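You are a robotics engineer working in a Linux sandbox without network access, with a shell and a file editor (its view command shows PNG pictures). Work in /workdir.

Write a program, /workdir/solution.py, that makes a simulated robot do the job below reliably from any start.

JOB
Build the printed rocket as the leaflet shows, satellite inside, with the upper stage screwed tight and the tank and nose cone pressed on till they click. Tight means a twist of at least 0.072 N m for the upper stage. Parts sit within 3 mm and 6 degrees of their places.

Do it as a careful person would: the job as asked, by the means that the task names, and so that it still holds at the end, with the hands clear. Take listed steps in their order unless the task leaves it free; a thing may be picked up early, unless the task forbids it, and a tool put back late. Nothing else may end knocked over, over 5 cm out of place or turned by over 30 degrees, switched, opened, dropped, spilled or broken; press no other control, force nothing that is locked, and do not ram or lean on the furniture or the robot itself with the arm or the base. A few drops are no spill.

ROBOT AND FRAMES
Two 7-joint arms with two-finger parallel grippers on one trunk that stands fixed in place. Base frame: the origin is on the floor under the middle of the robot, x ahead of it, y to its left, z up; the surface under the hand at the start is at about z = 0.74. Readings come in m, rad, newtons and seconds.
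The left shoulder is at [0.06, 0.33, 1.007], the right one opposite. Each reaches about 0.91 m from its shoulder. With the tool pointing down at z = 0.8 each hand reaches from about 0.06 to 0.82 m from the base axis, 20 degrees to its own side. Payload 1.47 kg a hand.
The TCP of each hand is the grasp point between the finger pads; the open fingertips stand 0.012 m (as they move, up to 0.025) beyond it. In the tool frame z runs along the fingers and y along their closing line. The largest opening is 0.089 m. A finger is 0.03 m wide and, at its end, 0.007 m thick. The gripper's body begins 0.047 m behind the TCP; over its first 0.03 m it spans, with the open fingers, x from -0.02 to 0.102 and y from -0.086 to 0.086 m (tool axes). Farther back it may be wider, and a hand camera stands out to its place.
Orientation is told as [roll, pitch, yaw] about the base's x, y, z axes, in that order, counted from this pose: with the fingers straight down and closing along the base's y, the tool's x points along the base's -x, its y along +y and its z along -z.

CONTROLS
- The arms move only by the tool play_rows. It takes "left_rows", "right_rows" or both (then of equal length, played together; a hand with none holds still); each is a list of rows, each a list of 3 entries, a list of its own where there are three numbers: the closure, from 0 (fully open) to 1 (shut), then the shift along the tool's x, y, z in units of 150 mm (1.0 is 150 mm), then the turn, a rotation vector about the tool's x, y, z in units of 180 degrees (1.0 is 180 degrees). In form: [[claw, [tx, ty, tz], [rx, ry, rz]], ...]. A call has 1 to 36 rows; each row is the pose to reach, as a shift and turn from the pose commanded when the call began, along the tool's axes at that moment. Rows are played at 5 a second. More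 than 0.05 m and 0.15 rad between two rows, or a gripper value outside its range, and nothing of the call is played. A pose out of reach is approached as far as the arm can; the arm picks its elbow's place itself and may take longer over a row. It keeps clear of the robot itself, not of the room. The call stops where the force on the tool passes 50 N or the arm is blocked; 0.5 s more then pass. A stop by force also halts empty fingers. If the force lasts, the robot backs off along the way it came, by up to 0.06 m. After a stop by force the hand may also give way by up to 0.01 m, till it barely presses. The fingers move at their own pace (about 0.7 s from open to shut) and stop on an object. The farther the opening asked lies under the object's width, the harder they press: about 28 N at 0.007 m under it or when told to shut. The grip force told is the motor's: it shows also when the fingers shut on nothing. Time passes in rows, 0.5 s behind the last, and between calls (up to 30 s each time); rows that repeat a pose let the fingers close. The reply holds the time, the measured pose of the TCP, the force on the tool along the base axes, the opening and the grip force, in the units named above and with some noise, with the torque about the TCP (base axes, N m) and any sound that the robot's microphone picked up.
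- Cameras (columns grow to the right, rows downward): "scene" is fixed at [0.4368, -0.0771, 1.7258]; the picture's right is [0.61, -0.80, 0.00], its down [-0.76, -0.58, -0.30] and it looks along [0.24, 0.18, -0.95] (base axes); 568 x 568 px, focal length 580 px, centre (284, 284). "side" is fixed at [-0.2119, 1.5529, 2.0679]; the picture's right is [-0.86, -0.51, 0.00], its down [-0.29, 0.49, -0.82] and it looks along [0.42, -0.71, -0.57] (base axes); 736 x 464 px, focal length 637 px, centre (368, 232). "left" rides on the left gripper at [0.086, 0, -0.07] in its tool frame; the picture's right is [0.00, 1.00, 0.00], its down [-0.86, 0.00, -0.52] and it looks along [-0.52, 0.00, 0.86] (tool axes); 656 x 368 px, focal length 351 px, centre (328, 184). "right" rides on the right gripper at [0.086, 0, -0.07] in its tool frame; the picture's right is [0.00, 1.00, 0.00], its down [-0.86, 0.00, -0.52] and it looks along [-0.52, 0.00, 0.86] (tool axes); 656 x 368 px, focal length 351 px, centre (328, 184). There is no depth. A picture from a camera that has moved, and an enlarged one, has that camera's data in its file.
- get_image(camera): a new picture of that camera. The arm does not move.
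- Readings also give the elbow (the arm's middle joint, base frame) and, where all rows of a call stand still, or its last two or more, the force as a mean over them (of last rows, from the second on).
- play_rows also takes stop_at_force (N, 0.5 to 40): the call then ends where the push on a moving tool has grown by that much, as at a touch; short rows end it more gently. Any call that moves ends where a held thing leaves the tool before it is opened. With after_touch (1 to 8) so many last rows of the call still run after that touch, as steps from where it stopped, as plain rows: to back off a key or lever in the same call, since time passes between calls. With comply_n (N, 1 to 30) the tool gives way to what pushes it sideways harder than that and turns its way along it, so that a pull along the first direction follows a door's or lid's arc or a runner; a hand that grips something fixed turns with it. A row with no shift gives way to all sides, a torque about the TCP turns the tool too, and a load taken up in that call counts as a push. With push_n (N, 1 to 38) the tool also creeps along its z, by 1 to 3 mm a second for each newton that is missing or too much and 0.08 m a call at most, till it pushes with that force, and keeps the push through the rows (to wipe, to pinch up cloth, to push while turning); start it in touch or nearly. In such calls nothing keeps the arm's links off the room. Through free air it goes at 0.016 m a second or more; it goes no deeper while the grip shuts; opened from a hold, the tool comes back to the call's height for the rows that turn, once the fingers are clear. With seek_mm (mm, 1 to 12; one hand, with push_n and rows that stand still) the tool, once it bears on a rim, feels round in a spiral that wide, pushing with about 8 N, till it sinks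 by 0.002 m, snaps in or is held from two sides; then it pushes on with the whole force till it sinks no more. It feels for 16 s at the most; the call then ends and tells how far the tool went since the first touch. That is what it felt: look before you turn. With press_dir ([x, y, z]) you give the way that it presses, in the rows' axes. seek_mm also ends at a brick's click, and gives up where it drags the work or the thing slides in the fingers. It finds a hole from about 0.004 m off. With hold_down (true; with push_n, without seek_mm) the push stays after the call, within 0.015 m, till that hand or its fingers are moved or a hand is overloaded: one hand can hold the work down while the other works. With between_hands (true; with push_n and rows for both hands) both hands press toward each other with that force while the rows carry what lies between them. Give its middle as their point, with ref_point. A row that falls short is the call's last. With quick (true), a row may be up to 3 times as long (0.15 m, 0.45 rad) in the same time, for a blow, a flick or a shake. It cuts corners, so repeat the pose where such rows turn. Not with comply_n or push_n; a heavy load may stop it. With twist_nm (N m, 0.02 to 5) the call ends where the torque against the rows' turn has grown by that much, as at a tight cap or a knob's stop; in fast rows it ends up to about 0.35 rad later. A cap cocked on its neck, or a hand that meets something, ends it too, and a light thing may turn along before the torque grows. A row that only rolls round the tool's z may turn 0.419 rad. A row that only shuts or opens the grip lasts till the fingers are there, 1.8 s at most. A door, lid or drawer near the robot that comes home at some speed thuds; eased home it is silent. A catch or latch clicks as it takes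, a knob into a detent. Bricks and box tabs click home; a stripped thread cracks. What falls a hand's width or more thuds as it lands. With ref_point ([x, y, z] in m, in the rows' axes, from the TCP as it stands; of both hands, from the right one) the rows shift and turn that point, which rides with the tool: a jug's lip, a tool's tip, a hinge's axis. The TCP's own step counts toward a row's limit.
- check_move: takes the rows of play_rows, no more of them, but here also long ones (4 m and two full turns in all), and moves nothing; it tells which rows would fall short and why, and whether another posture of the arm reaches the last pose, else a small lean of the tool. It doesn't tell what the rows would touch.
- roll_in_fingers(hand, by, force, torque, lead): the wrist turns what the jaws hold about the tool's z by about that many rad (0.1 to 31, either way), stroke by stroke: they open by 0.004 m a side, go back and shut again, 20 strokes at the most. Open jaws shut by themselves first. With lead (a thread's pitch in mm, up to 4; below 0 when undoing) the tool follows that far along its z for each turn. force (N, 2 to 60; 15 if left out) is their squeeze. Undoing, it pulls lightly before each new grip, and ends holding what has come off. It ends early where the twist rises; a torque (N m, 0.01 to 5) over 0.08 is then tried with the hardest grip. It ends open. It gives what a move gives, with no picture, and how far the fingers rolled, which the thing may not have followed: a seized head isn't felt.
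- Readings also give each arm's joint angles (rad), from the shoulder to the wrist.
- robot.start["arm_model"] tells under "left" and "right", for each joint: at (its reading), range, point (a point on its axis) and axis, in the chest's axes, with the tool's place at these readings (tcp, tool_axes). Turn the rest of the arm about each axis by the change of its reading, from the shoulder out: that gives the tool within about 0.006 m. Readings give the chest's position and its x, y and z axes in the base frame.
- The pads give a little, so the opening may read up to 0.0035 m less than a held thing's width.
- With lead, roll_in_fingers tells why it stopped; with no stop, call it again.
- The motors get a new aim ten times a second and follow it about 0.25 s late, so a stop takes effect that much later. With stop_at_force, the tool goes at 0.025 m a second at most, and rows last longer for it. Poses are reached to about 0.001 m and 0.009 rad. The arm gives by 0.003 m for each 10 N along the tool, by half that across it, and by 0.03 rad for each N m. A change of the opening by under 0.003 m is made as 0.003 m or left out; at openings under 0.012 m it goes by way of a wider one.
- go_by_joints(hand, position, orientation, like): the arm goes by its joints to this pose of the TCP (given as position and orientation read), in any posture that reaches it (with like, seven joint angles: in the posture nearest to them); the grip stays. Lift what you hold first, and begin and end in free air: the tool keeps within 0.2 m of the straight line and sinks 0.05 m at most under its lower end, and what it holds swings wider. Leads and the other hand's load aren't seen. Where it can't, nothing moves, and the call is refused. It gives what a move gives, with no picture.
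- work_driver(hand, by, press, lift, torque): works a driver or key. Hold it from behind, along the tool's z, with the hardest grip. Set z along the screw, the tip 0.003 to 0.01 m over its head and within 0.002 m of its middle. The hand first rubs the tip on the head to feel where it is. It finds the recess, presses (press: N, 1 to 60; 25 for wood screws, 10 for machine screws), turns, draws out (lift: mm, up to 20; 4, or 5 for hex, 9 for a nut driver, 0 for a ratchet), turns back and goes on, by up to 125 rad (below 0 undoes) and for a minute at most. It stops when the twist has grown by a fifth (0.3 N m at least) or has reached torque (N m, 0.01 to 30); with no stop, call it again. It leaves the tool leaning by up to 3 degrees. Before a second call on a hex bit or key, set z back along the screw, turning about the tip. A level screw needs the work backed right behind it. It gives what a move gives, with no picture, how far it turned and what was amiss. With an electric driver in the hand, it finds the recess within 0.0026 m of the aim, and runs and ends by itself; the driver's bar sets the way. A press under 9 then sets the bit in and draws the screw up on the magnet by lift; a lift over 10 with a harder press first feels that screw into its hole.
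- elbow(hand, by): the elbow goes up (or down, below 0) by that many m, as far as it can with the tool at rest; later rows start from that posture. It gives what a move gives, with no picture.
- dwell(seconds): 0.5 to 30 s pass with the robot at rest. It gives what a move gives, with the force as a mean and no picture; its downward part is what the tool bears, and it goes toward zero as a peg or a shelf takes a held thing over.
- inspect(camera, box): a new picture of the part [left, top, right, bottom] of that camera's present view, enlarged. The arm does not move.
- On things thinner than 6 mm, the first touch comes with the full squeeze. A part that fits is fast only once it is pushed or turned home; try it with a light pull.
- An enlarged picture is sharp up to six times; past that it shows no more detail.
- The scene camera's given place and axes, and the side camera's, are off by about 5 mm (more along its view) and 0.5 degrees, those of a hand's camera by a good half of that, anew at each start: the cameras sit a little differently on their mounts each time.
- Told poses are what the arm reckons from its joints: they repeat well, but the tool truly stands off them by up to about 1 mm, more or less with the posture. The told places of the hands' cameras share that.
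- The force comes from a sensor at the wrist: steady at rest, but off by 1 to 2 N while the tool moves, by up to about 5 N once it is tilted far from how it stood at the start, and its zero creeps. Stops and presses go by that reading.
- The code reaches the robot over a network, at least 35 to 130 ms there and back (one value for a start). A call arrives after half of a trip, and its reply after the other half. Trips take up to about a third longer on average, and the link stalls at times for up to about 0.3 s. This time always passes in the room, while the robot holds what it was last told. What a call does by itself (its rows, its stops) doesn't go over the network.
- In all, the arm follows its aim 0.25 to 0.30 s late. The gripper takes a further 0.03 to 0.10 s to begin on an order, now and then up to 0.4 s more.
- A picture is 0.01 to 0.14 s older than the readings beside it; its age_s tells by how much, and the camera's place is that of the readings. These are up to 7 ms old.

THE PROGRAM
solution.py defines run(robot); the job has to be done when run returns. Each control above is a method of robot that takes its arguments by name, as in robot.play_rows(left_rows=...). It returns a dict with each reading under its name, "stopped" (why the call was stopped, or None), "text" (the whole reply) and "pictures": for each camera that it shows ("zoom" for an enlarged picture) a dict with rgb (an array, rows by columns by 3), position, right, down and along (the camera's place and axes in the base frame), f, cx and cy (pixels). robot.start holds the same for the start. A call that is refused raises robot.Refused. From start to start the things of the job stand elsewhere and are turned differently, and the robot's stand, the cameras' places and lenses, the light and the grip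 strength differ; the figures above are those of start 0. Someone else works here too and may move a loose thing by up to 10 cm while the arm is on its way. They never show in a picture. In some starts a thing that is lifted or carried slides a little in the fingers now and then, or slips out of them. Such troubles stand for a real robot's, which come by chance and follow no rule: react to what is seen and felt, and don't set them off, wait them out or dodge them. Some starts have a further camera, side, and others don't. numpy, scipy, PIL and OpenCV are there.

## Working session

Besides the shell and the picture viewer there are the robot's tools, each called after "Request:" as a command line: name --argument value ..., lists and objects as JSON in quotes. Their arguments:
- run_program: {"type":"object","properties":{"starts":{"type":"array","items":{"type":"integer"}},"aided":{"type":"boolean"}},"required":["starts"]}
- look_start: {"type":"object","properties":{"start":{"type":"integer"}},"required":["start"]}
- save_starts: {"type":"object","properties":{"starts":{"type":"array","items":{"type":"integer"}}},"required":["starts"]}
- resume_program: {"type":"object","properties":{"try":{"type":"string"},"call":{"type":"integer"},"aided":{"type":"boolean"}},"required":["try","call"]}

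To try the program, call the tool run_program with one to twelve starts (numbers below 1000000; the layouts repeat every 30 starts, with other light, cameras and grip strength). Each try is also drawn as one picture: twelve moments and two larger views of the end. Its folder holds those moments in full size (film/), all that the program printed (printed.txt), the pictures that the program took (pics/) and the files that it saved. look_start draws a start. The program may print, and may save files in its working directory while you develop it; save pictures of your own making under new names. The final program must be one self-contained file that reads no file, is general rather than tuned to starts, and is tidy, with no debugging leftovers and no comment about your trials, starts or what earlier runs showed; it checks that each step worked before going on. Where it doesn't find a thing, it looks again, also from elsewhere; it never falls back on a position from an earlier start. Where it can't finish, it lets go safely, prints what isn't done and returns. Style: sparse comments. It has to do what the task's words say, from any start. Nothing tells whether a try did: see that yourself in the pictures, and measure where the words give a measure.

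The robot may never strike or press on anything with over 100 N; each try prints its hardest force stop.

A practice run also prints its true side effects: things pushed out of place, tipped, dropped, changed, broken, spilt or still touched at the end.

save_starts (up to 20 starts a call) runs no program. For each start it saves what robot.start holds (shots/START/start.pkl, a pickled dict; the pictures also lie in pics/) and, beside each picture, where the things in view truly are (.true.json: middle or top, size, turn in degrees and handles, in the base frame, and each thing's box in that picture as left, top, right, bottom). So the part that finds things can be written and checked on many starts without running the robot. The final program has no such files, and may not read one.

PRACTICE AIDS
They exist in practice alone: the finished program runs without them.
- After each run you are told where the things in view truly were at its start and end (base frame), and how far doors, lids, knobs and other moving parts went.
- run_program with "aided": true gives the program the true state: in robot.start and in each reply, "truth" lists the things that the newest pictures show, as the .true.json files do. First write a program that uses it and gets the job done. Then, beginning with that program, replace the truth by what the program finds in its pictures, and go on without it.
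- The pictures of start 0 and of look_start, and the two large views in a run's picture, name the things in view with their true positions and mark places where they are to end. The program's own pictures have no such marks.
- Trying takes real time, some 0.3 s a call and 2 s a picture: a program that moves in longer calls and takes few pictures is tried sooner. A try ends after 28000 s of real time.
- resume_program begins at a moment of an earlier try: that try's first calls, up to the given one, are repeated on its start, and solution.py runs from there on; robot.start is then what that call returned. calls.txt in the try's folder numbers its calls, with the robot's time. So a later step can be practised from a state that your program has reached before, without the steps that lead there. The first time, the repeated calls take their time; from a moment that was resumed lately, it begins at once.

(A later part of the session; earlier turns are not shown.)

View /workdir/v/a.png

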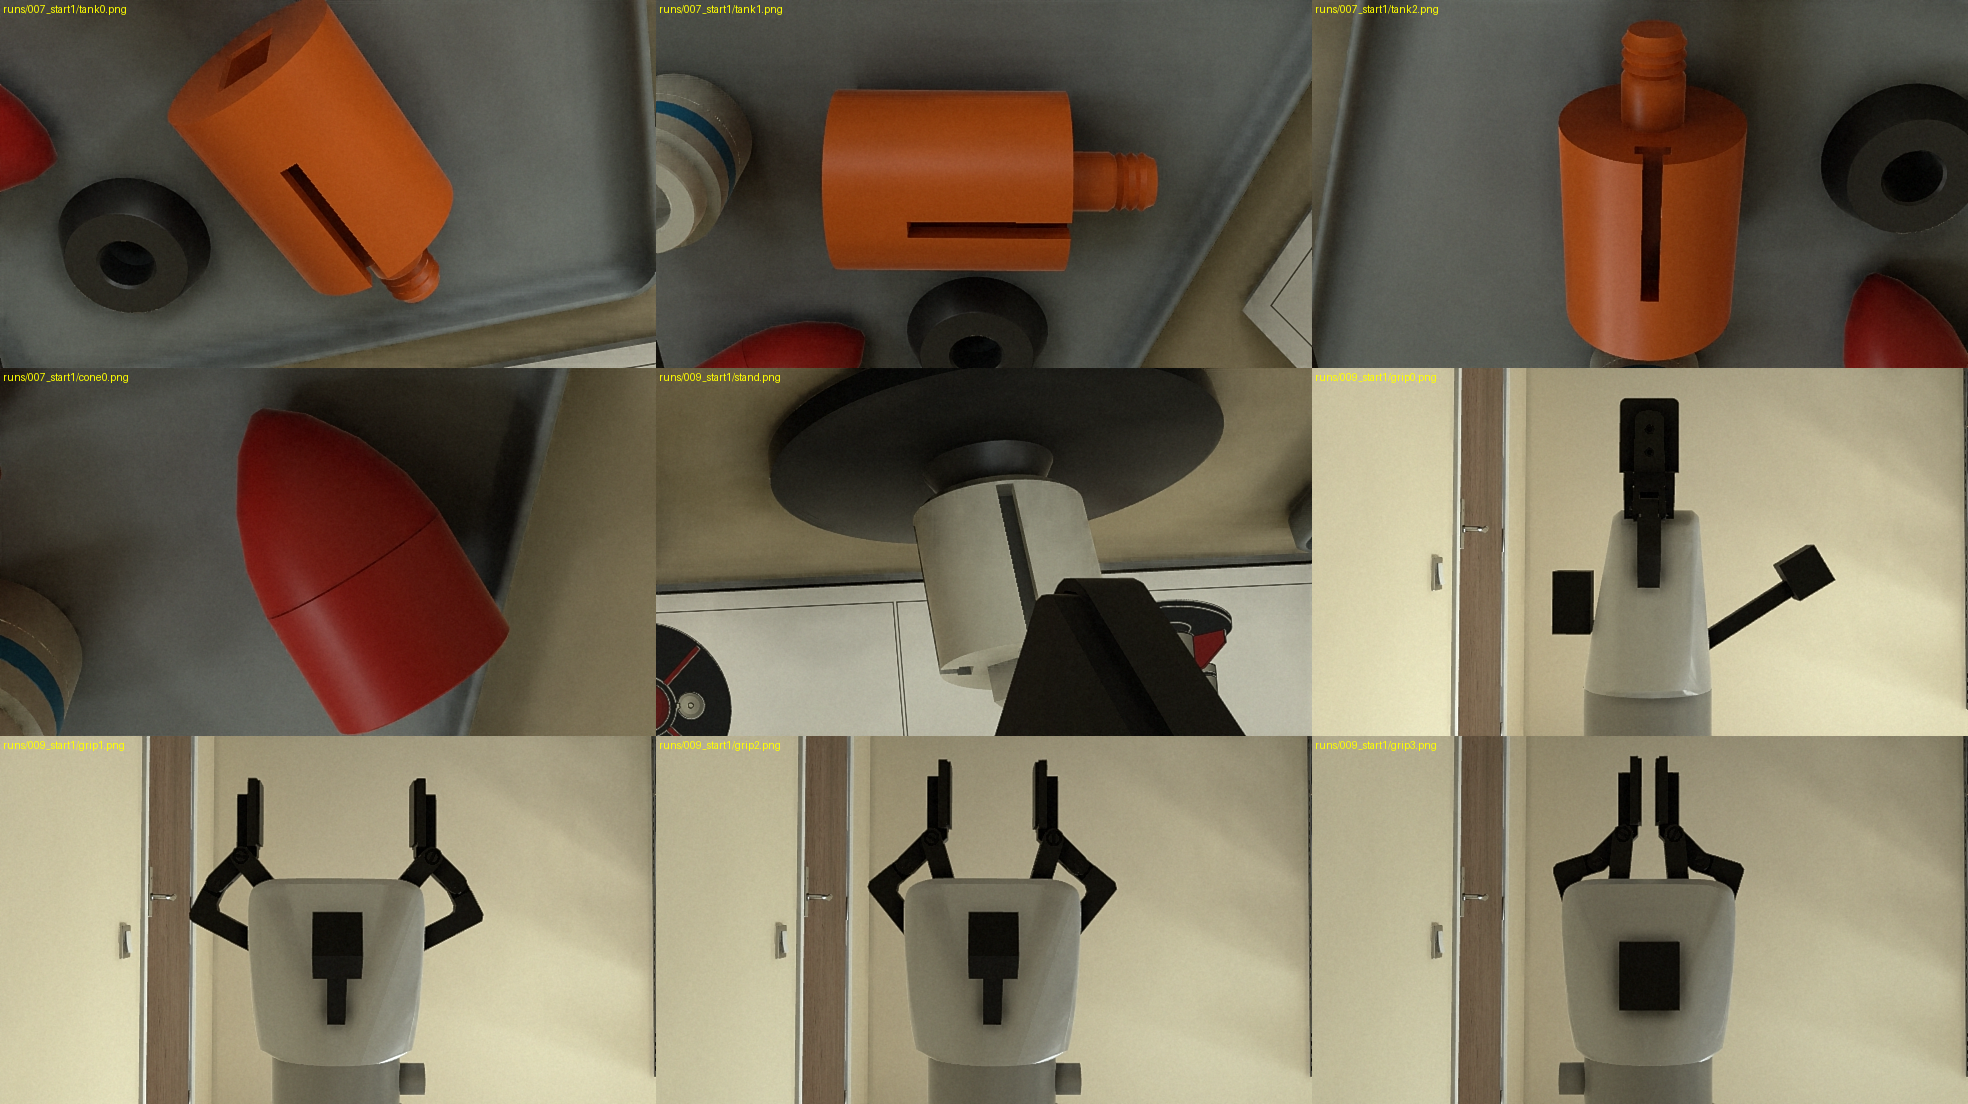

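```bash
cd /workdir && for f in kin vis bundle models_p b2 base0 e4 k1; do echo "=== $f"; cat dev/$f.py; done; cat ls_true.py mont.py
```

```text
=== kin
from geom import *

# ---------------------------------------------------------------- kinematics

DOWN = np.diag([-1.0, 1.0, -1.0])


class Chain:
    """One arm's kinematics, from the model that the robot tells."""

    def __init__(self, model, chest):
        self.at, self.limits = np.array(model['at']), np.array(model['range'])
        self.points = apply(chest, model['point'])
        self.axes = np.array([unit(a) for a in model['axis']]) @ chest[:3, :3].T
        self.tool = chest @ pose(model['tcp'], Rotation.from_matrix(np.transpose(model['tool_axes'])).as_matrix())
        self.shoulder = self.points[0]
        self.side = np.sign(self.shoulder[1])

    def forward(self, q):
        """The tool's pose, and each joint's place and axis."""
        R, t = np.eye(3), np.zeros(3)
        points, axes = np.empty((7, 3)), np.empty((7, 3))
        for i, step in enumerate(rot(self.axes * (q - self.at)[:, None])):
            points[i], axes[i] = R @ self.points[i] + t, R @ self.axes[i]
            R = R @ step
            t = points[i] - R @ self.points[i]
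        return pose(t, R) @ self.tool, points, axes

    def solve(self, T, seed):
        """Joint angles for a pose, with the third joint left as in the seed; None if out of range."""
        q, free = np.array(seed, float), [0, 1, 3, 4, 5, 6]
        for _ in range(30):
            now, points, axes = self.forward(q)
            error = np.r_[T[:3, 3] - now[:3, 3], 0.3 * rotvec(T[:3, :3] @ now[:3, :3].T)]
            if np.abs(error).max() < 2e-4:
                q = wrap(q)
                return q if self.margin(q) > 0.1 and q[3] > 0.58 else None
            J = np.c_[np.cross(axes, now[:3, 3] - points), 0.3 * axes][free].T
            step = J.T @ np.linalg.solve(J @ J.T + 1e-4 * np.eye(6), error)
            q[free] += step / max(1.0, np.abs(step).max() / 0.6)
        return None

    def margin(self, q):
        return min((q - self.limits[:, 0]).min(), (self.limits[:, 1] - q).min())

    def postures(self, T):
        """Elbow-up postures that reach a pose, the plainest first."""
        wrist = apply(T, (0, 0, -0.247)) - self.shoulder
        if not 0.15 < np.linalg.norm(wrist) < 0.73:
            return
        for swivel in (0.0, -0.6, 0.6, -1.2, 1.2):
            seed = np.array([-self.side * bearing(wrist), 0.5, swivel, 1.6, 0, 1.1, 0])
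            R = self.forward(seed)[0][:3, :3]
            seed[6] = self.side * -bearing(R.T @ T[:3, 0])
            q = self.solve(T, seed)
            if q is not None:
                yield q
=== vis
from geom import *
from scipy import ndimage

class View:
    def __init__(self, picture):
        axes = np.array([picture['right'], picture['down'], picture['along']], float).T
        self.T = pose(picture['position'], Rotation.from_matrix(axes).as_matrix())
        self.f = float(picture['f'])
        self.centre = np.array([picture['cx'], picture['cy']], float) - 0.5
        self.rgb = np.asarray(picture['rgb'])
        self.size = np.array(self.rgb.shape[1::-1])
        self.tone = cv2.GaussianBlur(np.sqrt(self.rgb.astype(np.float32) + 4), (0, 0), 0.9)
    def pixels(self, local):
        return local[..., :2] / local[..., 2:] * self.f + self.centre
    def project(self, points):
        return self.pixels(apply(inv(self.T), points))

def samples(view, mesh, T, spacing=5.0, others=()):
    """edge index, fraction"""
    M = inv(view.T) @ T
    edges = mesh.outline(inv(M)[:3, 3])
    a, b = view.pixels(apply(M, mesh.vertices))[edges.T]
    length = np.linalg.norm(b - a, axis=1)
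    ends = np.cumsum(length)
    s = np.arange(spacing / 2, ends[-1], spacing)
    k = np.searchsorted(ends, s)
    t = 1 - (ends[k] - s) / length[k]
    e = edges[k]
    pts = mesh.vertices[e[:, 0]] * (1 - t[:, None]) + mesh.vertices[e[:, 1]] * t[:, None]
    local = apply(M, pts); px = view.pixels(local)
    ok = ((px > 3) & (px < view.size - 4)).all(axis=1)
    e, t, local, d = e[ok], t[ok], local[ok], ((b - a)[k] / length[k, None])[ok]
    ok = ~mesh.hides(M, local)
    for m, U in others:
        ok &= ~m.hides(inv(view.T) @ U, local)
    return e[ok], t[ok], d[ok]

def search(view, px, d, reach):
    n = np.c_[-d[:, 1], d[:, 0]]
    R = int(np.ceil(2 * reach)) + 2
    s = np.arange(-R, R + 1)
    grid = px[:, None] + s[None, :, None] * n[:, None]
    prof = sum(cv2.remap(view.tone, (grid + o * d[:, None]).astype(np.float32), None, cv2.INTER_LINEAR, borderMode=cv2.BORDER_REPLICATE) for o in (-2, -1, 0, 1, 2)) / 5
    g = np.linalg.norm(prof[:, 2:] - prof[:, :-2], axis=2) / 2
    s = s[1:-1]
    peak = (g[:, 1:-1] >= g[:, 2:]) & (g[:, 1:-1] > g[:, :-2])
    score = np.minimum(g[:, 1:-1], 0.35) * peak * np.exp(-0.5 * (s[1:-1] / reach) ** 2)
    k = score.argmax(axis=1) + 1; i = np.arange(len(k))
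    l, m, r = g[i, k - 1], g[i, k], g[i, k + 1]
    off = s[k] + np.clip(0.5 * (l - r) / np.minimum(l - 2 * m + r, -1e-6), -.5, .5)
    w = np.clip((m - 0.04) / 0.2, 0, 1) * (score.max(axis=1) > 0)
    return n, off, w
=== bundle
import sys,pickle; sys.path.insert(0,'/workdir/dev')
from vis import *
import models_p as MP
from PIL import Image
def draw(view,px,ok=None,up=1):
    im=np.ascontiguousarray(np.clip(view.rgb*1.5,0,255).astype('uint8'))
    im=cv2.resize(im,None,fx=up,fy=up,interpolation=cv2.INTER_CUBIC)
    for i,p in enumerate(px):
        cv2.circle(im,tuple(np.round(((p+.5)*up-.5)*16).astype(int)),12,(0,255,0) if ok is None or ok[i] else (255,0,255),-1,cv2.LINE_AA,4)
    return Image.fromarray(im)
def bundle(name,items,free,reaches=(30,20,12,8,5,3,2,1.5,1.5,1.2,1.2),pstart=4,share=None,verbose=True):
    """items: list of (view,T). each view has own twist with prior (loose) ; share: prior tying views"""
    p=dict(MP.P[name]); build=getattr(MP,name); p0=dict(p)
    Ts=[T for v,T in items]; T0=list(Ts); n=len(items)
    for it,reach in enumerate(reaches):
        keys=free if it>=pstart else []
        mesh=build(p); dV=[(build({**p,k:p[k]+.01}).vertices-mesh.vertices)/.01 for k in keys]
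        N=6*n+len(keys); H=np.zeros((N,N)); g=np.zeros(N); out=[]; res=[]
        for j,(view,_) in enumerate(items):
            e,t,d=samples(view,mesh,Ts[j],4)
            mix=lambda V: V[e[:,0]]*(1-t[:,None])+V[e[:,1]]*t[:,None]
            P=mix(mesh.vertices); M=inv(view.T)@Ts[j]; L=apply(M,P); px=view.pixels(L)
            nn,off,w=search(view,px,d,reach)
            G=np.c_[nn,-(nn*L[:,:2]).sum(1)/L[:,2]]*view.f/L[:,2:]@M[:3,:3]
            J=np.zeros((len(P),N)); J[:,6*j:6*j+6]=np.c_[G,np.cross(P,G)]
            for i,D in enumerate(dV): J[:,6*n+i]=(G*mix(D)).sum(1)
            w=w/(1+(off/(.6*reach))**2)/(reach**2)
            H+=J.T@(J*w[:,None]); g+=J.T@(w*off); out.append((px,np.abs(off)<1)); res.append(np.mean(np.abs(off)<.7))
            pr=1/np.array([.005]*3+[.01,.01,.03])**2 if share is None else 1/np.array(share)**2
            H[6*j:6*j+6,6*j:6*j+6]+=np.diag(pr); g[6*j:6*j+6]-=pr*to_twist(inv(T0[j])@Ts[j])
        for i,k in enumerate(keys): H[6*n+i,6*n+i]+=1/1.**2
        x=np.linalg.solve(H,g)
        for j in range(n): Ts[j]=Ts[j]@from_twist(x[6*j:6*j+6])
        for i,k in enumerate(keys): p[k]+=x[6*n+i]
    C=np.linalg.inv(H)
    print(name,' '.join(f"{k}={p[k]:.2f}({np.sqrt(C[6*n+i,6*n+i]):.2f})" for i,k in enumerate(keys)))
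    if verbose:
      for j in range(n): print('  ',np.round(res[j],2),np.round(Ts[j][:3,3]*1e3,2),np.round(np.degrees(Rotation.from_matrix(Ts[j][:3,:3]).as_euler('xyz')),2))
    MP.P[name]=p
    return [draw(v,*o) for (v,_),o in zip(items,out)],Ts
=== models_p
from geom import *
def slotted(radius, angles, floor, lip, head, neck):
    out=[]; gap=np.arcsin(neck/radius); span=2*np.pi/len(angles)
    for a in np.radians(angles):
        c,s=np.cos(a),np.sin(a)
        for x,y in [(lip,-neck),(lip,-head),(floor,-head),(floor,head),(lip,head),(lip,neck)]:
            out.append((c*x-s*y,s*x+c*y))
        for b in np.linspace(a+gap,a+span-gap,48//len(angles)):
            out.append((radius*np.cos(b),radius*np.sin(b)))
    return out
def tee(x0,x1,x2,head,neck):
    return [(x0,-head),(x1,-head),(x1,-neck),(x2,-neck),(x2,neck),(x1,neck),(x1,head),(x0,head)]
def stand(p):
    o=slotted(24,[45,135,225,315],p['floor'],p['lip'],p['head'],p['neck'])
    return Mesh(lathe([(p['R'],0),(p['R'],p['h'])],n=72),loft((o,p['z0']),(o,p['z1'])),
       loft((rectangle(-p['kx'],p['kx'],p['ky']),p['z1']),(rectangle(-p['kx'],p['kx'],p['ky']),p['kz']),(rectangle(-p['kx']+p['kc'],p['kx']-p['kc'],p['ky']-p['kc']),86)))
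P={}
P['stand']=dict(floor=16.3,lip=20.3,head=4.5,neck=2.5,R=65,h=8,z0=24,z1=74,kx=11,ky=6,kz=83,kc=1.5)
def fin(p):
    side=[(p['x2'],0),(p['L'],0),(p['L'],p['ht']),(p['xm'],p['hm']),(p['x2'],p['H'])]
    plate=[np.array([(x,y,z) for x,z in side]) for y in (2,-2)]
    t=tee(0,p['t'],p['x2'],p['head'],p['neck'])
    return Mesh((plate,()),loft((tee(p['c0'],p['t']-p['c1'],p['x2'],p['head']-p['c2'],p['neck']),0),(t,p['ch']),(t,p['H'])))
P['fin']=dict(x2=9,L=47,ht=14,xm=19,hm=41,H=45,t=3,head=4,neck=2,c0=.7,c1=.7,c2=1.2,ch=3)
def booster(p):
    t=tee(-p['b'],-p['b']+p['t'],-10,p['head'],p['neck'])
    return Mesh(lathe([(10,0),(10,p['b0']),(10,p['b1']),(10,p['z1']),(p['r2'],p['z2']),(p['r3'],82)],marks=(1,2)),
      loft((tee(-p['b']+p['c0'],-p['b']+p['t']-p['c1'],-10,p['head']-p['c2'],p['neck']),p['r0']),(t,p['r0']+p['ch']),(t,p['r1'])))
P['booster']=dict(b=20,t=3,head=4,neck=2,c0=.7,c1=.7,c2=1.2,ch=3,r0=36,r1=75,b0=10,b1=16,z1=66,r2=6,z2=77,r3=2)
def tank(p):
    o=slotted(24,[0,180],p['floor'],p['lip'],p['head'],p['neck'])
    return Mesh(lathe([(24,0),(24,p['z0'])]),loft((o,p['z0']),(o,p['z1'])),lathe([(p['r'],p['z1']),(p['r'],p['z2']),(p['r2'],84)]))
P['tank']=dict(floor=16.3,lip=20.3,head=4.5,neck=2.5,z0=20,z1=60,r=7.5,z2=82,r2=6)
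def collar(p):
    return Mesh(lathe([(p['ri'],0.01),(24,0),(24,p['z0']),(p['r1'],12),(p['rc'],12),(p['ri'],p['zc']),(p['ri'],0.02)]))
P['collar']=dict(ri=8.2,z0=1,r1=19,rc=9.2,zc=11)
def upper(p):
    return Mesh(lathe([(19,0),(19,p['b0']),(19,p['b1']),(19,p['z1']),(p['r1'],p['z1']),(p['r1'],p['z2']),(p['r2'],40),(p['rc'],40),(p['ri'],p['zc']),(p['ri'],p['zb'])],marks=(1,2)))
P['upper']=dict(b0=18,b1=24,z1=30,r1=15.5,z2=39,r2=14.5,rc=9.5,ri=8.5,zc=39,zb=26)
def sat(p):
    return Mesh(lathe([(8,0),(8,p['b0']),(8,p['b1']),(8,p['z1']),(p['r2'],p['z2']),(.3,24)],marks=(1,2)))
P['sat']=dict(b0=9,b1=17,z1=20,r2=5,z2=22.5)
def cone(p):
    return Mesh(lathe([(p['ri'],20),(p['ri'],p['c']),(p['ri']+p['c'],0),(19,0),(19,p['z0']),(p['r1'],p['z1']),(p['r2'],p['z2']),(p['r3'],p['z3']),(p['r4'],59)]))
P['cone']=dict(ri=16,c=1,z0=26,r1=17.5,z1=35,r2=13.5,z2=45,r3=7.5,z3=54,r4=1)
=== b2
from bundle import *
sys.path.insert(0,'/workdir'); from mont import mont
S=pickle.load(open('/workdir/runs/004_start0/shots.pkl','rb'))
S2=pickle.load(open('/workdir/runs/006_start0/shots.pkl','rb'))
R0=np.diag([-1.,1,-1])
def fixl(p):
    v=View(p); 
    if p['cam']=='left': v.T[:3,3]+=p['tool'][1]@np.array([-.0025,-.0008,.0005])
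    return v
def tool(y): return pose([.45,0,1.0],rot(EZ*y)@R0)
RE=(25,20,15,12,10,8,6,5,4,3,2,2,1.5,1.5,1.2,1.2,1,1)
T=upright([.613,.226+.0235,.744],-np.pi/2)
G=inv(pose([.613,.314,.791],rot(EZ*4.712)@R0))@upright([.613,.3395,.744],-np.pi/2)
items=[(fixl(S[f'fin{i}']),T) for i in range(6)]+[(View(S2[k]),tool(y)@G) for k,y in [('finside0',2.27),('finside1',2.27),('finside2',.82)]]
ims,Ts=bundle('fin',items,[k for k in MP.P['fin'] if k not in('H',)],reaches=RE,pstart=3)
out=[ims[i] for i in (1,5,6,7)]
T=upright([.755,.23,.744],0)
G=inv(pose([.753,.32,.82],R0))@upright([.755,.32,.744],0)
items=[(fixl(S[f'boost{i}']),T) for i in range(3)]+[(View(S2[f'bside{i}']),tool(y)@G) for i,y in enumerate([.85,1.57,2.4])]+[(fixl(S2['heldboost']),pose(*S2['heldboost']['tool'])@G)]
ims,Ts=bundle('booster',items,list(MP.P['booster']),reaches=RE,pstart=3)
out+=[ims[i] for i in (1,2,3,4,5)]
mont(out,'/workdir/v/a.png',3)
out=[]
for n,c,yaw in [('tank',[.738,-.114,.744],-81),('collar',[.748,-.209,.744],0),('upper',[.64,-.13,.744],0),('sat',[.596,-.172,.744],0),('cone',None,95)]:
    T=upright(c,np.radians(yaw)) if c else upright([.621,-.255,.763],np.radians(95))@turn(EY,-np.pi/2)@shift(z=-.0295)
    ims,Ts=bundle(n,[(View(S[f'{n}{i}']),T) for i in range(2)],list(MP.P[n]),reaches=RE,pstart=3)
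    out+=ims[1:] if n!='cone' else ims
mont(out,'/workdir/v/b.png',3)
=== base0
import numpy as np, cv2, pickle, time
from scipy.spatial.transform import Rotation as Rot
from PIL import Image
R0=np.diag([-1.,1,-1])
def rot(v): return Rot.from_rotvec(v).as_matrix()
def rz(a): return rot([0,0,a])
def down(yaw,pitch=0): return rz(yaw)@R0@rot([0,pitch,0])
class A:
    def __init__(s,robot):
        s.r=robot; s.last=robot.start; s.claw={'left':0,'right':0}; s.shots={}
    def call(s,name,**k):
        t=time.time()
        r=getattr(s.r,name)(**k)
        if 'left_position' in r or 'right_position' in r: s.last={**s.last,**r}
        s.dt=time.time()-t
        return r
    def pose(s,h):
        return np.array(s.last[h+'_position']), Rot.from_euler('xyz',s.last[h+'_orientation']).as_matrix()@R0
    def move(s,h,p,R=None,claw=None,step=.04,hold=0,**k):
        p0,Ra=s.pose(h)
        if R is None: R=Ra
        if claw is not None: s.claw[h]=claw
        d=Ra.T@(np.array(p)-p0); w=Rot.from_matrix(Ra.T@R).as_rotvec()
        n=max(1,int(np.ceil(max(np.linalg.norm(d)/step,np.linalg.norm(w)/.14))))
        rows=[[s.claw[h],list(d*i/n/.15),list(w*i/n/np.pi)] for i in range(1,n+1)]
        rows+=[rows[-1]]*hold
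        return s.call('play_rows',**{h+'_rows':rows},**k)
    def joints(s,h,p,R,like=None):
        k={} if like is None else {'like':list(like)}
        return s.call('go_by_joints',hand=h,position=list(map(float,p)),orientation=list(Rot.from_matrix(R@R0).as_euler('xyz')),**k)
    def campose(s,h):
        p,R=s.pose(h)
        return p+R@[.086,0,-.07], R@np.array([[0,1,0],[-.856,0,-.517],[-.517,0,.856]]).T
    def zoom(s,h,c,rad,name):
        if h in('left','right'):
            o,C=s.campose(h); f,cx,cy=351.2,328,184
        else:
            q=s.r.start['pictures'][h]; o=q['position']; C=np.array([q['right'],q['down'],q['along']]).T; f,cx,cy=q['f'],q['cx'],q['cy']
        q=C.T@(np.array(c)-o); u=cx+f*q[0]/q[2]; v=cy+f*q[1]/q[2]; r=f*rad/q[2]
        box=[int(max(0,u-r)),int(max(0,v-r)),int(min(2*cx,u+r)),int(min(2*cy,v+r))]
        r=s.call('inspect',camera=h,box=box)
        s.keep(r['pictures']['zoom'],name,h)
    def full(s,h,name):
        s.keep(s.call('get_image',camera=h)['pictures'][h],name,h)
    def keep(s,p,name,h):
        p=dict(p); p['cam']=h
        if h in('left','right'): p['tool']=s.pose(h); p['width']=s.last[h+'_width']
        s.shots[name]=p
        Image.fromarray(np.asarray(p['rgb'])).save(name+'.png')
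        pickle.dump(s.shots,open('shots.pkl','wb'))
    def view(s,h,c,yaw,dist,pitch=0,side=0):
        R=down(yaw,pitch); al=R@[-.517,0,.856]
        p=np.array(c)-al*dist-R@[.086,0,-.07]
        return p,R
=== e4
def run(robot):
    np.set_printoptions(precision=3,suppress=True,linewidth=200)
    a=A(robot)
    import sys; sys.path.insert(0,'/workdir/dev')
    import kin
    d=robot.start
    chest=kin.pose(d['chest position'],np.array(d['chest axes']).T)
    C={h:kin.Chain(d['arm_model'][h],chest) for h in('left','right')}
    def J(h,p,R):
        t=a.last['time']; like=next(C[h].postures(kin.pose(p,R)))
        try: r=a.joints(h,p,R,like)
        except robot.Refused as e: print('refused',e); return
        print(h,like,r[h+'_joint angles'],round(r['time']-t,1),round(a.dt,1),r['stopped'])
    J('left',[.45,.3,1.0],down(.5))
    c=[.655,-.097,.78]
    J('right',[.38,-.2,.9],down(-.2,-.5)); a.zoom('right',c,.055,'stand')
    a.zoom('right',[.586,-.319,.764],.03,'upper')
    a.zoom('right',[.691,-.363,.75],.03,'collar')
    J('right',[.45,-.2,1.1],down(1.57,-1.0))
    for i,(y,claw) in enumerate([(0,0),(1.57,0),(1.57,.45),(4.71,.9)]):
        J('left',[.45,.2,1.0],down(y))
        a.move('left',a.pose('left')[0],claw=claw)
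        a.zoom('right',[.45,.2,1.07],.11,f'grip{i}')
        a.shots[f'grip{i}']['other']=(a.pose('left'),a.last['left_width'])
        a.full('left',f'own{i}')
=== k1
from kin import *
import pickle,time
np.set_printoptions(precision=2,suppress=True,linewidth=200)
d=pickle.load(open('../shots/1/start.pkl','rb'))
chest=pose(d['chest position'],np.array(d['chest axes']).T)
C={h:Chain(d['arm_model'][h],chest) for h in('left','right')}
def down(y,p=0): return rot(EZ*y)@DOWN@rot(EY*p)
if __name__=='__main__':
  print(C['left'].forward(np.array([0.915, -0.236, -0.276, 1.897, -0.066, 1.471, -2.489]))[0][:3,3]*1000, [0.4002, 0.1004, 1.0996])
  print(C['right'].forward(np.array([-0.047, 0.665, 0.171, 1.346, -0.112, 1.141, -0.197]))[0][:3,3]*1000, [0.698, -0.2824, 0.8859])
  for h in C:
    a=C[h].forward(np.array([0,.5,0,1.6,0,1.1,0.]))[0]; b=C[h].forward(np.array([0,.5,0,1.6,0,1.1,0.1]))[0]; print(h,to_twist(inv(a)@b))
  t=time.time()
  for h,p,y,pi in [('left',[.39,0,.85],0,0),('left',[.39,0,.85],4.7,0),('left',[.755,.23,.82],0,0),('left',[.755,.33,.82],0,0),('left',[.755,.134,.82],0,0),('right',[.755,-.14,.77],0,0),('right',[.45,-.1,1.1],1.57,-1.0),('right',[.45,-.1,1.1],-1.57,1.5),('right',[.45,0,1.0],0,0)]:
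    print(h,p,y,pi); 
    for q in C[h].postures(pose(p,down(y,pi))): print('    ',q,C[h].forward(q)[1][[3,4],2])
  print(time.time()-t)
import json,glob,sys,pickle
import numpy as np
def things(s):
    out=[]
    for cam in ['scene','side','right','left']:
        try: d=json.load(open(f'shots/{s}/pics/000_{cam}.true.json'))
        except: continue
        for t in d['things']:
            if 'centre' not in t: 
                print('   ??',cam,t); continue
            if not any(o['name']==t['name'] and np.allclose(o['centre'],t['centre'],atol=.002) for o in out): out.append(t)
    return out
if __name__=='__main__':
  for s in range(30):
    T=things(s)
    d=pickle.load(open(f'shots/{s}/start.pkl','rb'))
    print('start',s,list(d['pictures']),d['left_position'],d['right_position'],d['chest position'])
    def f(n): return [ (t['centre'][:2],t.get('yaw'),t.get('tilt')) for t in T if t['name']==n]
    for n in ['rocket stand','fin tray','rocket section tray','fuel tank','nose cone','upper stage','rocket collar','model satellite']:
        print('    ',n,*f(n),end=';')
    print()
    print('     others',[(t['name'],t['centre']) for t in T if t['name'] not in ['rocket stand','fin tray','rocket section tray','fuel tank','nose cone','upper stage','rocket collar','model satellite','rocket fin','rocket booster']], len(f('rocket fin')),len(f('rocket booster')), set((a[1],a[2]) for a in f('rocket fin')),set((a[1],a[2]) for a in f('rocket booster')))
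import sys
from PIL import Image, ImageDraw
def mont(files,out,cols,scale=1.0,labels=None):
    ims=[Image.open(f).convert('RGB') if isinstance(f,str) else f for f in files]
    w=int(max(i.width for i in ims)*scale);h=int(max(i.height for i in ims)*scale)
    rows=(len(ims)+cols-1)//cols
    M=Image.new('RGB',(w*cols,h*rows))
    for k,i in enumerate(ims):
        j=i.resize((int(i.width*scale),int(i.height*scale)),Image.LANCZOS)
        ImageDraw.Draw(j).text((3,3),labels[k] if labels else (files[k][-34:] if isinstance(files[k],str) else str(k)),fill=(255,255,0))
        M.paste(j,((k%cols)*w,(k//cols)*h))
    M.save(out)
if __name__=='__main__':
    mont(sys.argv[4:],sys.argv[1],int(sys.argv[2]),float(sys.argv[3]))
```

```bash
cd /workdir && python3 ls_true.py | head -150; cat shots/1/pics/*scene*.true.json | head -c 5000; ls shots/1 shots/1/pics
```

```text
start 0 ['scene', 'right', 'left', 'side'] [0.4121, 0.2096, 1.0939] [0.3838, -0.0783, 1.0538] [0.0001, 0.0001, 1.0069]
     rocket stand ([0.598, 0.063], 34.0, 0);     fin tray ([0.675, 0.275], -90.0, 0);     rocket section tray ([0.679, -0.166], -86.0, 0);     fuel tank ([0.738, -0.114], -81.0, 0);     nose cone ([0.621, -0.255], 95.0, 90);     upper stage ([0.64, -0.13], 147.0, 0);     rocket collar ([0.748, -0.209], -86.0, 0);     model satellite ([0.596, -0.172], -86.0, 0);
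     others [] 4 2 {(-90.0, 0)} {(0.0, 0)}
start 1 ['scene', 'right', 'left', 'side'] [0.4491, 0.1127, 1.0336] [0.3933, -0.2436, 1.1046] [-0.0001, -0.0001, 1.0071]
     rocket stand ([0.655, -0.097], -131.0, 0);     fin tray ([0.625, 0.125], -90.0, 0);     rocket section tray ([0.625, -0.315], -90.0, 0);     fuel tank ([0.672, -0.291], 19.0, 90);     nose cone ([0.634, -0.389], 6.0, 111);     upper stage ([0.586, -0.319], 1.0, 0);     rocket collar ([0.691, -0.363], -90.0, 0);     model satellite ([0.541, -0.315], -90.0, 0);
     others [] 4 2 {(-90.0, 0)} {(0.0, 0)}
start 2 ['scene', 'right', 'left', 'side'] [0.4877, 0.2564, 1.0208] [0.4556, -0.0815, 1.0221] [-0.0001, 0.0001, 1.007]
     rocket stand ([0.675, 0.047], 86.0, 0);     fin tray ([0.626, 0.266], -90.0, 0);     rocket section tray ([0.611, -0.168], -88.0, 0);     fuel tank ([0.672, -0.118], -83.0, 0);     nose cone ([0.593, -0.185], 158.0, 112);     upper stage ([0.59, -0.116], -88.0, 0);     rocket collar ([0.679, -0.214], -88.0, 0);     model satellite ([0.527, -0.17], -88.0, 0);
     others [] 4 2 {(-90.0, 0)} {(0.0, 0)}
start 3 ['scene', 'right', 'left', 'side'] [0.3183, 0.6359, 1.0163] [0.4999, -0.101, 1.0261] [-0.0001, -0.0002, 1.007]
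     rocket stand ([0.714, 0.037], 179.0, 0);     fin tray;     rocket section tray ([0.673, -0.164], -90.0, 0);     fuel tank ([0.735, -0.116], -85.0, 0);     nose cone ([0.653, -0.216], -90.0, 0);     upper stage ([0.641, -0.131], 6.0, 0);     rocket collar ([0.739, -0.212], -90.0, 0);     model satellite ([0.589, -0.163], -90.0, 0);
     others [] 4 2 {(-90.0, 0)} {(0.0, 0)}
start 4 ['scene', 'right', 'left', 'side'] [0.4298, 0.1716, 1.027] [0.4336, -0.1616, 0.9979] [-0.0001, 0.0, 1.0071]
     rocket stand ([0.631, -0.054], -171.0, 0);     fin tray ([0.625, 0.175], -90.0, 0);     rocket section tray ([0.625, -0.265], -90.0, 0);     fuel tank ([0.69, -0.232], -94.0, 90);     nose cone ([0.605, -0.317], -90.0, 0);     upper stage ([0.609, -0.242], -141.0, 0);     rocket collar ([0.695, -0.339], -8.0, 0);     model satellite ([0.541, -0.265], -90.0, 0);
     others [] 4 2 {(-90.0, 0)} {(0.0, 0)}
start 5 ['scene', 'right', 'left', 'side'] [0.4615, 0.2317, 1.0402] [0.4574, -0.6594, 1.0029] [0.0001, 0.0, 1.0071]
     rocket stand ([0.63, -0.003], -7.0, 0);     fin tray ([0.675, 0.225], -90.0, 0);     rocket section tray;     fuel tank ([0.716, -0.162], -80.0, 0);     nose cone ([0.636, -0.24], 160.0, 112);     upper stage ([0.64, -0.19], -173.0, 0);     rocket collar ([0.729, -0.257], -85.0, 0);     model satellite ([0.576, -0.224], -85.0, 0);
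     others [('teal t-shirt', [0.807, -0.552, 0.788]), ('wash basket', [0.815, -0.575, 0.782])] 4 2 {(-90.0, 0)} {(0.0, 0)}
start 6 ['scene', 'right', 'left', 'side'] [0.3134, 0.6401, 1.1074] [0.3855, -0.0695, 1.1] [-0.0001, -0.0, 1.0072]
     rocket stand ([0.6, 0.053], 38.0, 0);     fin tray;     rocket section tray;     fuel tank ([0.724, -0.119], -84.0, 0);     nose cone ([0.636, -0.226], 69.0, 112);     upper stage ([0.653, -0.129], -134.0, 0);     rocket collar ([0.735, -0.239], 152.0, 0);     model satellite ([0.579, -0.171], -89.0, 0);
     others [] 4 2 {(-90.0, 0)} {(0.0, 0)}
start 7 ['scene', 'right', 'left', 'side'] [0.3143, 0.6392, 1.0357] [0.3829, -0.0821, 1.0956] [0.0001, -0.0, 1.0068]
     rocket stand ([0.71, 0.067], -179.0, 0);     fin tray;     rocket section tray;     fuel tank ([0.73, -0.113], -82.0, 0);     nose cone ([0.623, -0.231], -107.0, 111);     upper stage ([0.651, -0.154], 143.0, 0);     rocket collar ([0.738, -0.235], -112.0, 0);     model satellite ([0.587, -0.17], -87.0, 0);
     others [] 4 2 {(-89.0, 0)} {(1.0, 0)}
start 8 ['scene', 'right', 'left', 'side'] [0.4432, 0.6759, 0.9983] [0.4244, -0.185, 1.0793] [0.0002, -0.0001, 1.0069]
     rocket stand ([0.568, -0.051], -124.0, 0);     fin tray;     rocket section tray ([0.625, -0.265], -90.0, 0);     fuel tank ([0.687, -0.217], -85.0, 0);     nose cone ([0.611, -0.288], 136.0, 112);     upper stage ([0.605, -0.213], -90.0, 0);     rocket collar ([0.691, -0.313], -90.0, 0);     model satellite ([0.541, -0.265], -90.0, 0);
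     others [] 4 2 {(-87.0, 0)} {(3.0, 0)}
start 9 ['scene', 'right', 'left', 'side'] [0.3543, 0.1675, 1.1009] [0.4437, -0.1297, 1.0514] [-0.0002, -0.0, 1.0071]
     rocket stand ([0.67, 0.008], -94.0, 0);     fin tray;     rocket section tray ([0.679, -0.219], -87.0, 0);     fuel tank ([0.739, -0.168], -82.0, 0);     nose cone ([0.692, -0.27], -27.0, 112);     upper stage ([0.61, -0.299], 59.0, 0);     rocket collar ([0.747, -0.264], -87.0, 0);     model satellite ([0.595, -0.223], -87.0, 0);
     others [] 4 2 {(-90.0, 0)} {(0.0, 0)}
start 10 ['scene', 'right', 'left', 'side'] [0.3858, 0.2563, 1.0972] [0.4452, -0.1261, 1.0492] [-0.0, -0.0, 1.0069]
     rocket stand ([0.593, 0.05], -91.0, 0);     fin tray ([0.64, 0.27], -90.0, 0);     rocket section tray ([0.604, -0.163], -89.0, 0);     fuel tank ([0.665, -0.114], -84.0, 0);     nose cone ([0.567, -0.213], 32.0, 112);     upper stage ([0.582, -0.152], -2.0, 0);     rocket collar ([0.671, -0.21], -89.0, 0);     model satellite ([0.52, -0.165], -89.0, 0);
     others [] 4 2 {(-90.0, 0)} {(0.0, 0)}
start 11 ['scene', 'right', 'left', 'side'] [0.4212, 0.1912, 1.0165] [0.4365, -0.1539, 1.056] [0.0001, -0.0001, 1.007]
     rocket stand ([0.573, 0.005], 135.0, 0);     fin tray ([0.625, 0.225], -90.0, 0);     rocket section tray ([0.625, -0.215], -90.0, 0);     fuel tank ([0.667, -0.158], 12.0, 90);     nose cone ([0.572, -0.261], -158.0, 111);     upper stage ([0.605, -0.163], -90.0, 0);     rocket collar ([0.66, -0.233], -10.0, 0);     model satellite ([0.541, -0.215], -90.0, 0);
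     others [] 4 2 {(-90.0, 0)} {(0.0, 0)}
start 12 ['scene', 'right', 'left', 'side'] [0.3537, 0.1691, 1.0925] [0.4385, -0.1497, 1.0272] [-0.0001, 0.0, 1.0071]
     rocket stand ([0.554, -0.044], 137.0, 0);     fin tray ([0.628, 0.18], -91.0, 0);     rocket section tray ([0.625, -0.265], -90.0, 0);     fuel tank ([0.673, -0.229], -177.0, 90);     nose cone ([0.641, -0.351], 5.0, 111);     upper stage ([0.613, -0.245], 11.0, 0);     rocket collar ([0.691, -0.313], -90.0, 0);     model satellite ([0.541, -0.265], -90.0, 0);
     others [] 4 2 {(-91.0, 0)} {(-1.0, 0)}
start 13 ['scene', 'right', 'left', 'side'] [0.4168, 0.2008, 1.0403] [0.4356, -0.157, 1.0478] [-0.0001, -0.0001, 1.0071]
     rocket stand ([0.552, -0.056], -10.0, 0);     fin tray ([0.625, 0.175], -90.0, 0);     rocket section tray ([0.625, -0.265], -90.0, 0);     fuel tank ([0.675, -0.232], 78.0, 90);     nose cone ([0.551, -0.331], -173.0, 100);     upper stage ([0.605, -0.213], -90.0, 0);     rocket collar ([0.691, -0.313], -90.0, 0);     model satellite ([0.541, -0.265], -90.0, 0);
     others [] 4 2 {(-90.0, 0)} {(0.0, 0)}
start 14 ['scene', 'right', 'left', 'side'] [0.4267, 0.2699, 1.0038] [0.4342, -0.16, 1.0119] [0.0001, 0.0002, 1.007]
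     rocket stand ([0.651, 0.062], -60.0, 0);     fin tray ([0.625, 0.275], -90.0, 0);     rocket section tray ([0.631, -0.164], -87.0, 0);     fuel tank ([0.69, -0.113], -82.0, 0);     nose cone ([0.602, -0.19], -106.0, 100);     upper stage ([0.566, -0.118], 162.0, 0);     rocket collar ([0.699, -0.228], -132.0, 0);     model satellite ([0.547, -0.168], -87.0, 0);
     others [] 4 2 {(-90.0, 0)} {(0.0, 0)}
start 15 ['scene', 'right', 'left', 'side'] [0.4253, 0.1825, 1.0405] [0.4108, -0.2124, 1.0251] [-0.0001, -0.0001, 1.007]
     rocket stand ([0.56, -0.041], 163.0, 0);     fin tray ([0.625, 0.175], -90.0, 0);     rocket section tray ([0.625, -0.265], -90.0, 0);     fuel tank ([0.67, -0.237], -156.0, 90);     nose cone ([0.605, -0.317], -90.0, 0);     upper stage ([0.554, -0.212], 73.0, 0);     rocket collar ([0.691, -0.313], -90.0, 0);     model satellite ([0.541, -0.265], -90.0, 0);
     others [] 4 2 {(-90.0, 0)} {(0.0, 0)}
start 16 ['scene', 'right', 'left', 'side'] [0.3856, 0.2552, 1.0826] [0.3833, -0.5668, 1.0704] [0.0002, 0.0, 1.007]
     rocket stand ([0.688, 0.032], -92.0, 0);     fin tray ([0.675, 0.275], -90.0, 0);     rocket section tray;     fuel tank ([0.737, -0.117], -85.0, 0);     nose cone ([0.63, -0.252], 177.0, 111);     upper stage ([0.674, -0.133], -113.0, 0);     rocket collar ([0.741, -0.213], -90.0, 0);     model satellite ([0.591, -0.165], -90.0, 0);
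     others [] 4 2 {(-90.0, 0)} {(0.0, 0)}
start 17 ['scene', 'right', 'left', 'side'] [0.3968, 0.2377, 1.089] [0.4384, -0.148, 1.0482] [0.0001, 0.0001, 1.0072]
     rocket stand ([0.575, -0.003], 150.0, 0);     fin tray ([0.625, 0.225], -90.0, 0);     rocket section tray ([0.625, -0.215], -90.0, 0);     fuel tank ([0.677, -0.193], -160.0, 90);     nose cone ([0.605, -0.267], -90.0, 0);     upper stage ([0.605, -0.163], -90.0, 0);     rocket collar ([0.669, -0.262], -172.0, 0);     model satellite ([0.541, -0.215], -90.0, 0);
     others [] 4 2 {(-90.0, 0)} {(0.0, 0)}
start 18 ['scene', 'right', 'left', 'side'] [0.3963, 0.2393, 1.0998] [0.4383, -0.1486, 1.0182] [0.0001, -0.0, 1.0072]
     rocket stand ([0.676, 0.076], -90.0, 0);     fin tray ([0.625, 0.275], -90.0, 0);     rocket section tray ([0.622, -0.163], -91.0, 0);     fuel tank ([0.699, -0.128], -73.0, 90);     nose cone ([0.611, -0.179], -61.0, 103);     upper stage ([0.603, -0.111], -91.0, 0);     rocket collar ([0.654, -0.243], -65.0, 0);     model satellite ([0.538, -0.161], -91.0, 0);
     others [] 4 2 {(-90.0, 0)} {(0.0, 0)}
start 19 ['scene', 'right', 'left', 'side'] [0.3628, 0.287, 1.0799] [0.4452, -0.1259, 1.0144] [0.0, -0.0, 1.0069]
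     rocket stand ([0.602, 0.103], -20.0, 0);     fin tray ([0.625, 0.325], -90.0, 0);     rocket section tray ([0.625, -0.115], -90.0, 0);     fuel tank ([0.687, -0.067], -85.0, 0);     nose cone ([0.633, -0.161], 103.0, 112);     upper stage ([0.555, -0.067], 28.0, 0);     rocket collar ([0.691, -0.163], -90.0, 0);     model satellite ([0.541, -0.115], -90.0, 0);
     others [] 4 2 {(-90.0, 0)} {(0.0, 0)}
start 20 ['scene', 'right', 'left', 'side'] [0.4445, 0.2091, 1.0213] [0.3844, -0.5651, 1.0809] [0.0, -0.0, 1.0068]
     rocket stand ([0.667, 0.045], -74.0, 0);     fin tray ([0.625, 0.275], -90.0, 0);     rocket section tray;     fuel tank ([0.668, -0.14], 127.0, 90);     nose cone ([0.609, -0.209], -45.0, 112);     upper stage ([0.598, -0.136], -88.0, 0);     rocket collar ([0.69, -0.216], -91.0, 0);     model satellite ([0.541, -0.166], -91.0, 0);
     others [] 4 2 {(-90.0, 0)} {(0.0, 0)}
start 21 ['scene', 'right', 'left', 'side'] [0.4284, 0.1763, 1.0033] [0.3486, -0.6077, 1.0023] [-0.0, -0.0001, 1.007]
     rocket stand ([0.64, -0.042], 29.0, 0);     fin tray ([0.678, 0.179], -90.0, 0);     rocket section tray;     fuel tank ([0.747, -0.246], -42.0, 90);     nose cone ([0.641, -0.34], 128.0, 112);     upper stage ([0.649, -0.244], 35.0, 0);     rocket collar ([0.746, -0.347], -147.0, 0);     model satellite ([0.591, -0.265], -90.0, 0);
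     others [] 4 2 {(-90.0, 0)} {(0.0, 0)}
start 22 ['scene', 'right', 'left', 'side'] [0.4237, 0.1862, 1.0144] [0.5824, -0.3113, 1.018] [0.0001, 0.0001, 1.007]
     rocket stand ([0.631, -0.049], 159.0, 0);     fin tray ([0.625, 0.175], -90.0, 0);     rocket section tray ([0.625, -0.265], -90.0, 0);     fuel tank ([0.687, -0.217], -85.0, 0);     nose cone ([0.55, -0.318], 146.0, 112);     upper stage ([0.583, -0.217], 172.0, 0);     rocket collar ([0.664, -0.287], -178.0, 0);     model satellite ([0.541, -0.265], -90.0, 0);
     others [('teal t-shirt', [0.757, -0.602, 0.788]), ('wash basket', [0.765, -0.625, 0.782])] 4 2 {(-90.0, 0)} {(0.0, 0)}
start 23 ['scene', 'right', 'left', 'side'] [0.3166, 0.6371, 1.1073] [0.3848, -0.5644, 1.0839] [-0.0001, -0.0001, 1.007]
     rocket stand ([0.638, 0.055], -14.0, 0);     fin tray;     rocket section tray;     fuel tank ([0.755, -0.14], -7.0, 90);     nose cone ([0.673, -0.211], -112.0, 111);     upper stage ([0.689, -0.116], -90.0, 0);     rocket collar ([0.754, -0.216], 111.0, 0);     model satellite ([0.625, -0.169], -90.0, 0);
     others [] 4 2 {(-90.0, 0)} {(0.0, 0)}
start 24 ['scene', 'right', 'left', 'side'] [0.4105, 0.2134, 1.0423] [0.4581, -0.6588, 1.0632] [-0.0001, -0.0002, 1.0067]
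     rocket stand ([0.573, -0.003], 20.0, 0);     fin tray ([0.625, 0.225], -90.0, 0);     rocket section tray;     fuel tank ([0.687, -0.169], -86.0, 0);     nose cone ([0.639, -0.275], -23.0, 112);     upper stage ([0.623, -0.189], 78.0, 0);     rocket collar ([0.689, -0.266], -91.0, 0);     model satellite ([0.54, -0.214], -91.0, 0);
     others [('teal t-shirt', [0.757, -0.552, 0.788]), ('wash basket', [0.765, -0.575, 0.782])] 4 2 {(-90.0, 0)} {(0.0, 0)}
start 25 ['scene', 'right', 'left', 'side'] [0.3683, 0.1327, 1.0735] [0.4601, -0.2929, 0.9987] [-0.0, -0.0002, 1.0069]
     rocket stand ([0.578, -0.101], -169.0, 0);     fin tray ([0.627, 0.127], -95.0, 0);     rocket section tray ([0.625, -0.315], -90.0, 0);     fuel tank ([0.687, -0.267], -85.0, 0);     nose cone ([0.605, -0.367], -90.0, 0);     upper stage ([0.601, -0.308], 40.0, 0);     rocket collar ([0.681, -0.348], 134.0, 0);     model satellite ([0.541, -0.315], -90.0, 0);
     others [] 4 2 {(-95.0, 0)} {(-5.0, 0)}
start 26 ['scene', 'right', 'left', 'side'] [0.4733, 0.3355, 1.0081] [0.4426, -0.1357, 1.0615] [-0.0001, 0.0002, 1.0071]
     rocket stand ([0.535, 0.082], -2.0, 0);     fin tray ([0.627, 0.279], -91.0, 0);     rocket section tray ([0.625, -0.165], -90.0, 0);     fuel tank ([0.674, -0.137], -133.0, 90);     nose cone ([0.556, -0.216], -150.0, 112);     upper stage ([0.554, -0.121], 20.0, 0);     rocket collar ([0.691, -0.213], -90.0, 0);     model satellite ([0.541, -0.165], -90.0, 0);
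     others [] 4 2 {(-91.0, 0)} {(-1.0, 0)}
start 27 ['scene', 'right', 'left', 'side'] [0.4256, 0.2426, 1.0069] [0.4342, -0.1599, 1.0126] [-0.0002, -0.0, 1.0069]
     rocket stand ([0.643, 0.072], -80.0, 0);     fin tray ([0.675, 0.275], -90.0, 0);     rocket section tray ([0.675, -0.165], -90.0, 0);     fuel tank ([0.737, -0.117], -85.0, 0);     nose cone ([0.662, -0.204], 14.0, 112);     upper stage ([0.638, -0.131], 56.0, 0);     rocket collar ([0.741, -0.213], -90.0, 0);     model satellite ([0.591, -0.165], -90.0, 0);
     others [] 4 2 {(-90.0, 0)} {(0.0, 0)}
start 28 ['scene', 'right', 'left', 'side'] [0.3365, 0.6197, 1.0243] [0.3588, -0.1566, 1.1051] [0.0, -0.0002, 1.007]
     rocket stand ([0.689, 0.006], -162.0, 0);     fin tray;     rocket section tray;     fuel tank ([0.737, -0.167], -85.0, 0);     nose cone ([0.618, -0.288], -36.0, 112);     upper stage ([0.655, -0.163], -90.0, 0);     rocket collar ([0.711, -0.244], -179.0, 0);     model satellite ([0.591, -0.215], -90.0, 0);
     others [] 4 2 {(-90.0, 0)} {(0.0, 0)}
start 29 ['scene', 'right', 'left', 'side'] [0.4013, 0.231, 1.0702] [0.4362, -0.1539, 1.0416] [0.0, 0.0001, 1.007]
     rocket stand ([0.622, 0.06], -75.0, 0);     fin tray ([0.625, 0.275], -90.0, 0);     rocket section tray ([0.616, -0.164], -93.0, 0);     fuel tank ([0.681, -0.119], -88.0, 0);     nose cone ([0.591, -0.203], -119.0, 111);     upper stage ([0.599, -0.111], -93.0, 0);     rocket collar ([0.667, -0.248], -59.0, 0);     model satellite ([0.532, -0.159], -93.0, 0);
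     others [] 4 2 {(-90.0, 0)} {(0.0, 0)}
{"time_s": 0.0, "things": [{"name": "rocket stand", "centre": [0.655, -0.097, 0.783], "size": [0.13, 0.13, 0.086], "yaw": -131.0, "tilt": 0, "foot_top_z": [0.74, 0.826], "box": [223, 187, 314, 275]}, {"name": "rocket fin", "centre": [0.563, 0.167, 0.766], "size": [0.047, 0.008, 0.045], "yaw": -90.0, "tilt": 0, "foot_top_z": [0.744, 0.789], "box": [60, 302, 103, 313]}, {"name": "rocket fin", "centre": [0.647, 0.167, 0.766], "size": [0.047, 0.008, 0.045], "yaw": -90.0, "tilt": 0, "foot_top_z": [0.744, 0.789], "box": [59, 242, 101, 256]}, {"name": "rocket fin", "centre": [0.563, 0.077, 0.766], "size": [0.047, 0.008, 0.045], "yaw": -90.0, "tilt": 0, "foot_top_z": [0.744, 0.789], "box": [128, 296, 168, 308]}, {"name": "rocket fin", "centre": [0.647, 0.077, 0.766], "size": [0.047, 0.008, 0.045], "yaw": -90.0, "tilt": 0, "foot_top_z": [0.744, 0.789], "box": [125, 236, 165, 251]}, {"name": "rocket booster", "centre": [0.7, 0.17, 0.785], "size": [0.03, 0.02, 0.082], "yaw": 0.0, "tilt": 0, "foot_top_z": [0.744, 0.826], "box": [60, 191, 87, 220]}, {"name": "rocket booster", "centre": [0.7, 0.08, 0.785], "size": [0.03, 0.02, 0.082], "yaw": 0.0, "tilt": 0, "foot_top_z": [0.744, 0.826], "box": [127, 185, 150, 214]}, {"name": "rocket collar", "centre": [0.691, -0.363, 0.75], "size": [0.048, 0.048, 0.012], "yaw": -90.0, "tilt": 0, "foot_top_z": [0.744, 0.756], "box": [431, 177, 464, 208]}, {"name": "model satellite", "centre": [0.541, -0.315, 0.756], "size": [0.016, 0.016, 0.024], "yaw": -90.0, "tilt": 0, "foot_top_z": [0.744, 0.768], "box": [424, 286, 438, 300]}, {"name": "fuel tank", "centre": [0.672, -0.291, 0.768], "size": [0.048, 0.048, 0.084], "yaw": 19.0, "tilt": 90, "foot_top_z": [0.743, 0.792], "box": [383, 175, 432, 237]}, {"name": "upper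 stage", "centre": [0.586, -0.319, 0.764], "size": [0.038, 0.038, 0.04], "yaw": 1.0, "tilt": 0, "foot_top_z": [0.744, 0.784], "box": [415, 245, 447, 277]}, {"name": "nose cone", "centre": [0.634, -0.389, 0.762], "size": [0.038, 0.038, 0.059], "yaw": 6.0, "tilt": 111, "foot_top_z": [0.729, 0.794], "box": [457, 211, 500, 246]}, {"name": "fin tray", "centre": [0.625, 0.125, 0.748], "size": [0.22, 0.24, 0.016], "yaw": -90.0, "tilt": 0, "foot_top_z": [0.74, 0.756], "box": [33, 178, 197, 346]}, {"name": "rocket section tray", "centre": [0.625, -0.315, 0.747], "size": [0.22, 0.24, 0.014], "yaw": -90.0, "tilt": 0, "foot_top_z": [0.74, 0.754], "box": [337, 152, 508, 326]}]}shots/1:
pics
start.pkl

shots/1/pics:
000_left.json
000_left.png
000_left.true.json
000_right.json
000_right.png
000_right.true.json
000_scene.json
000_scene.png
000_scene.true.json
000_side.json
000_side.png
000_side.true.json
```

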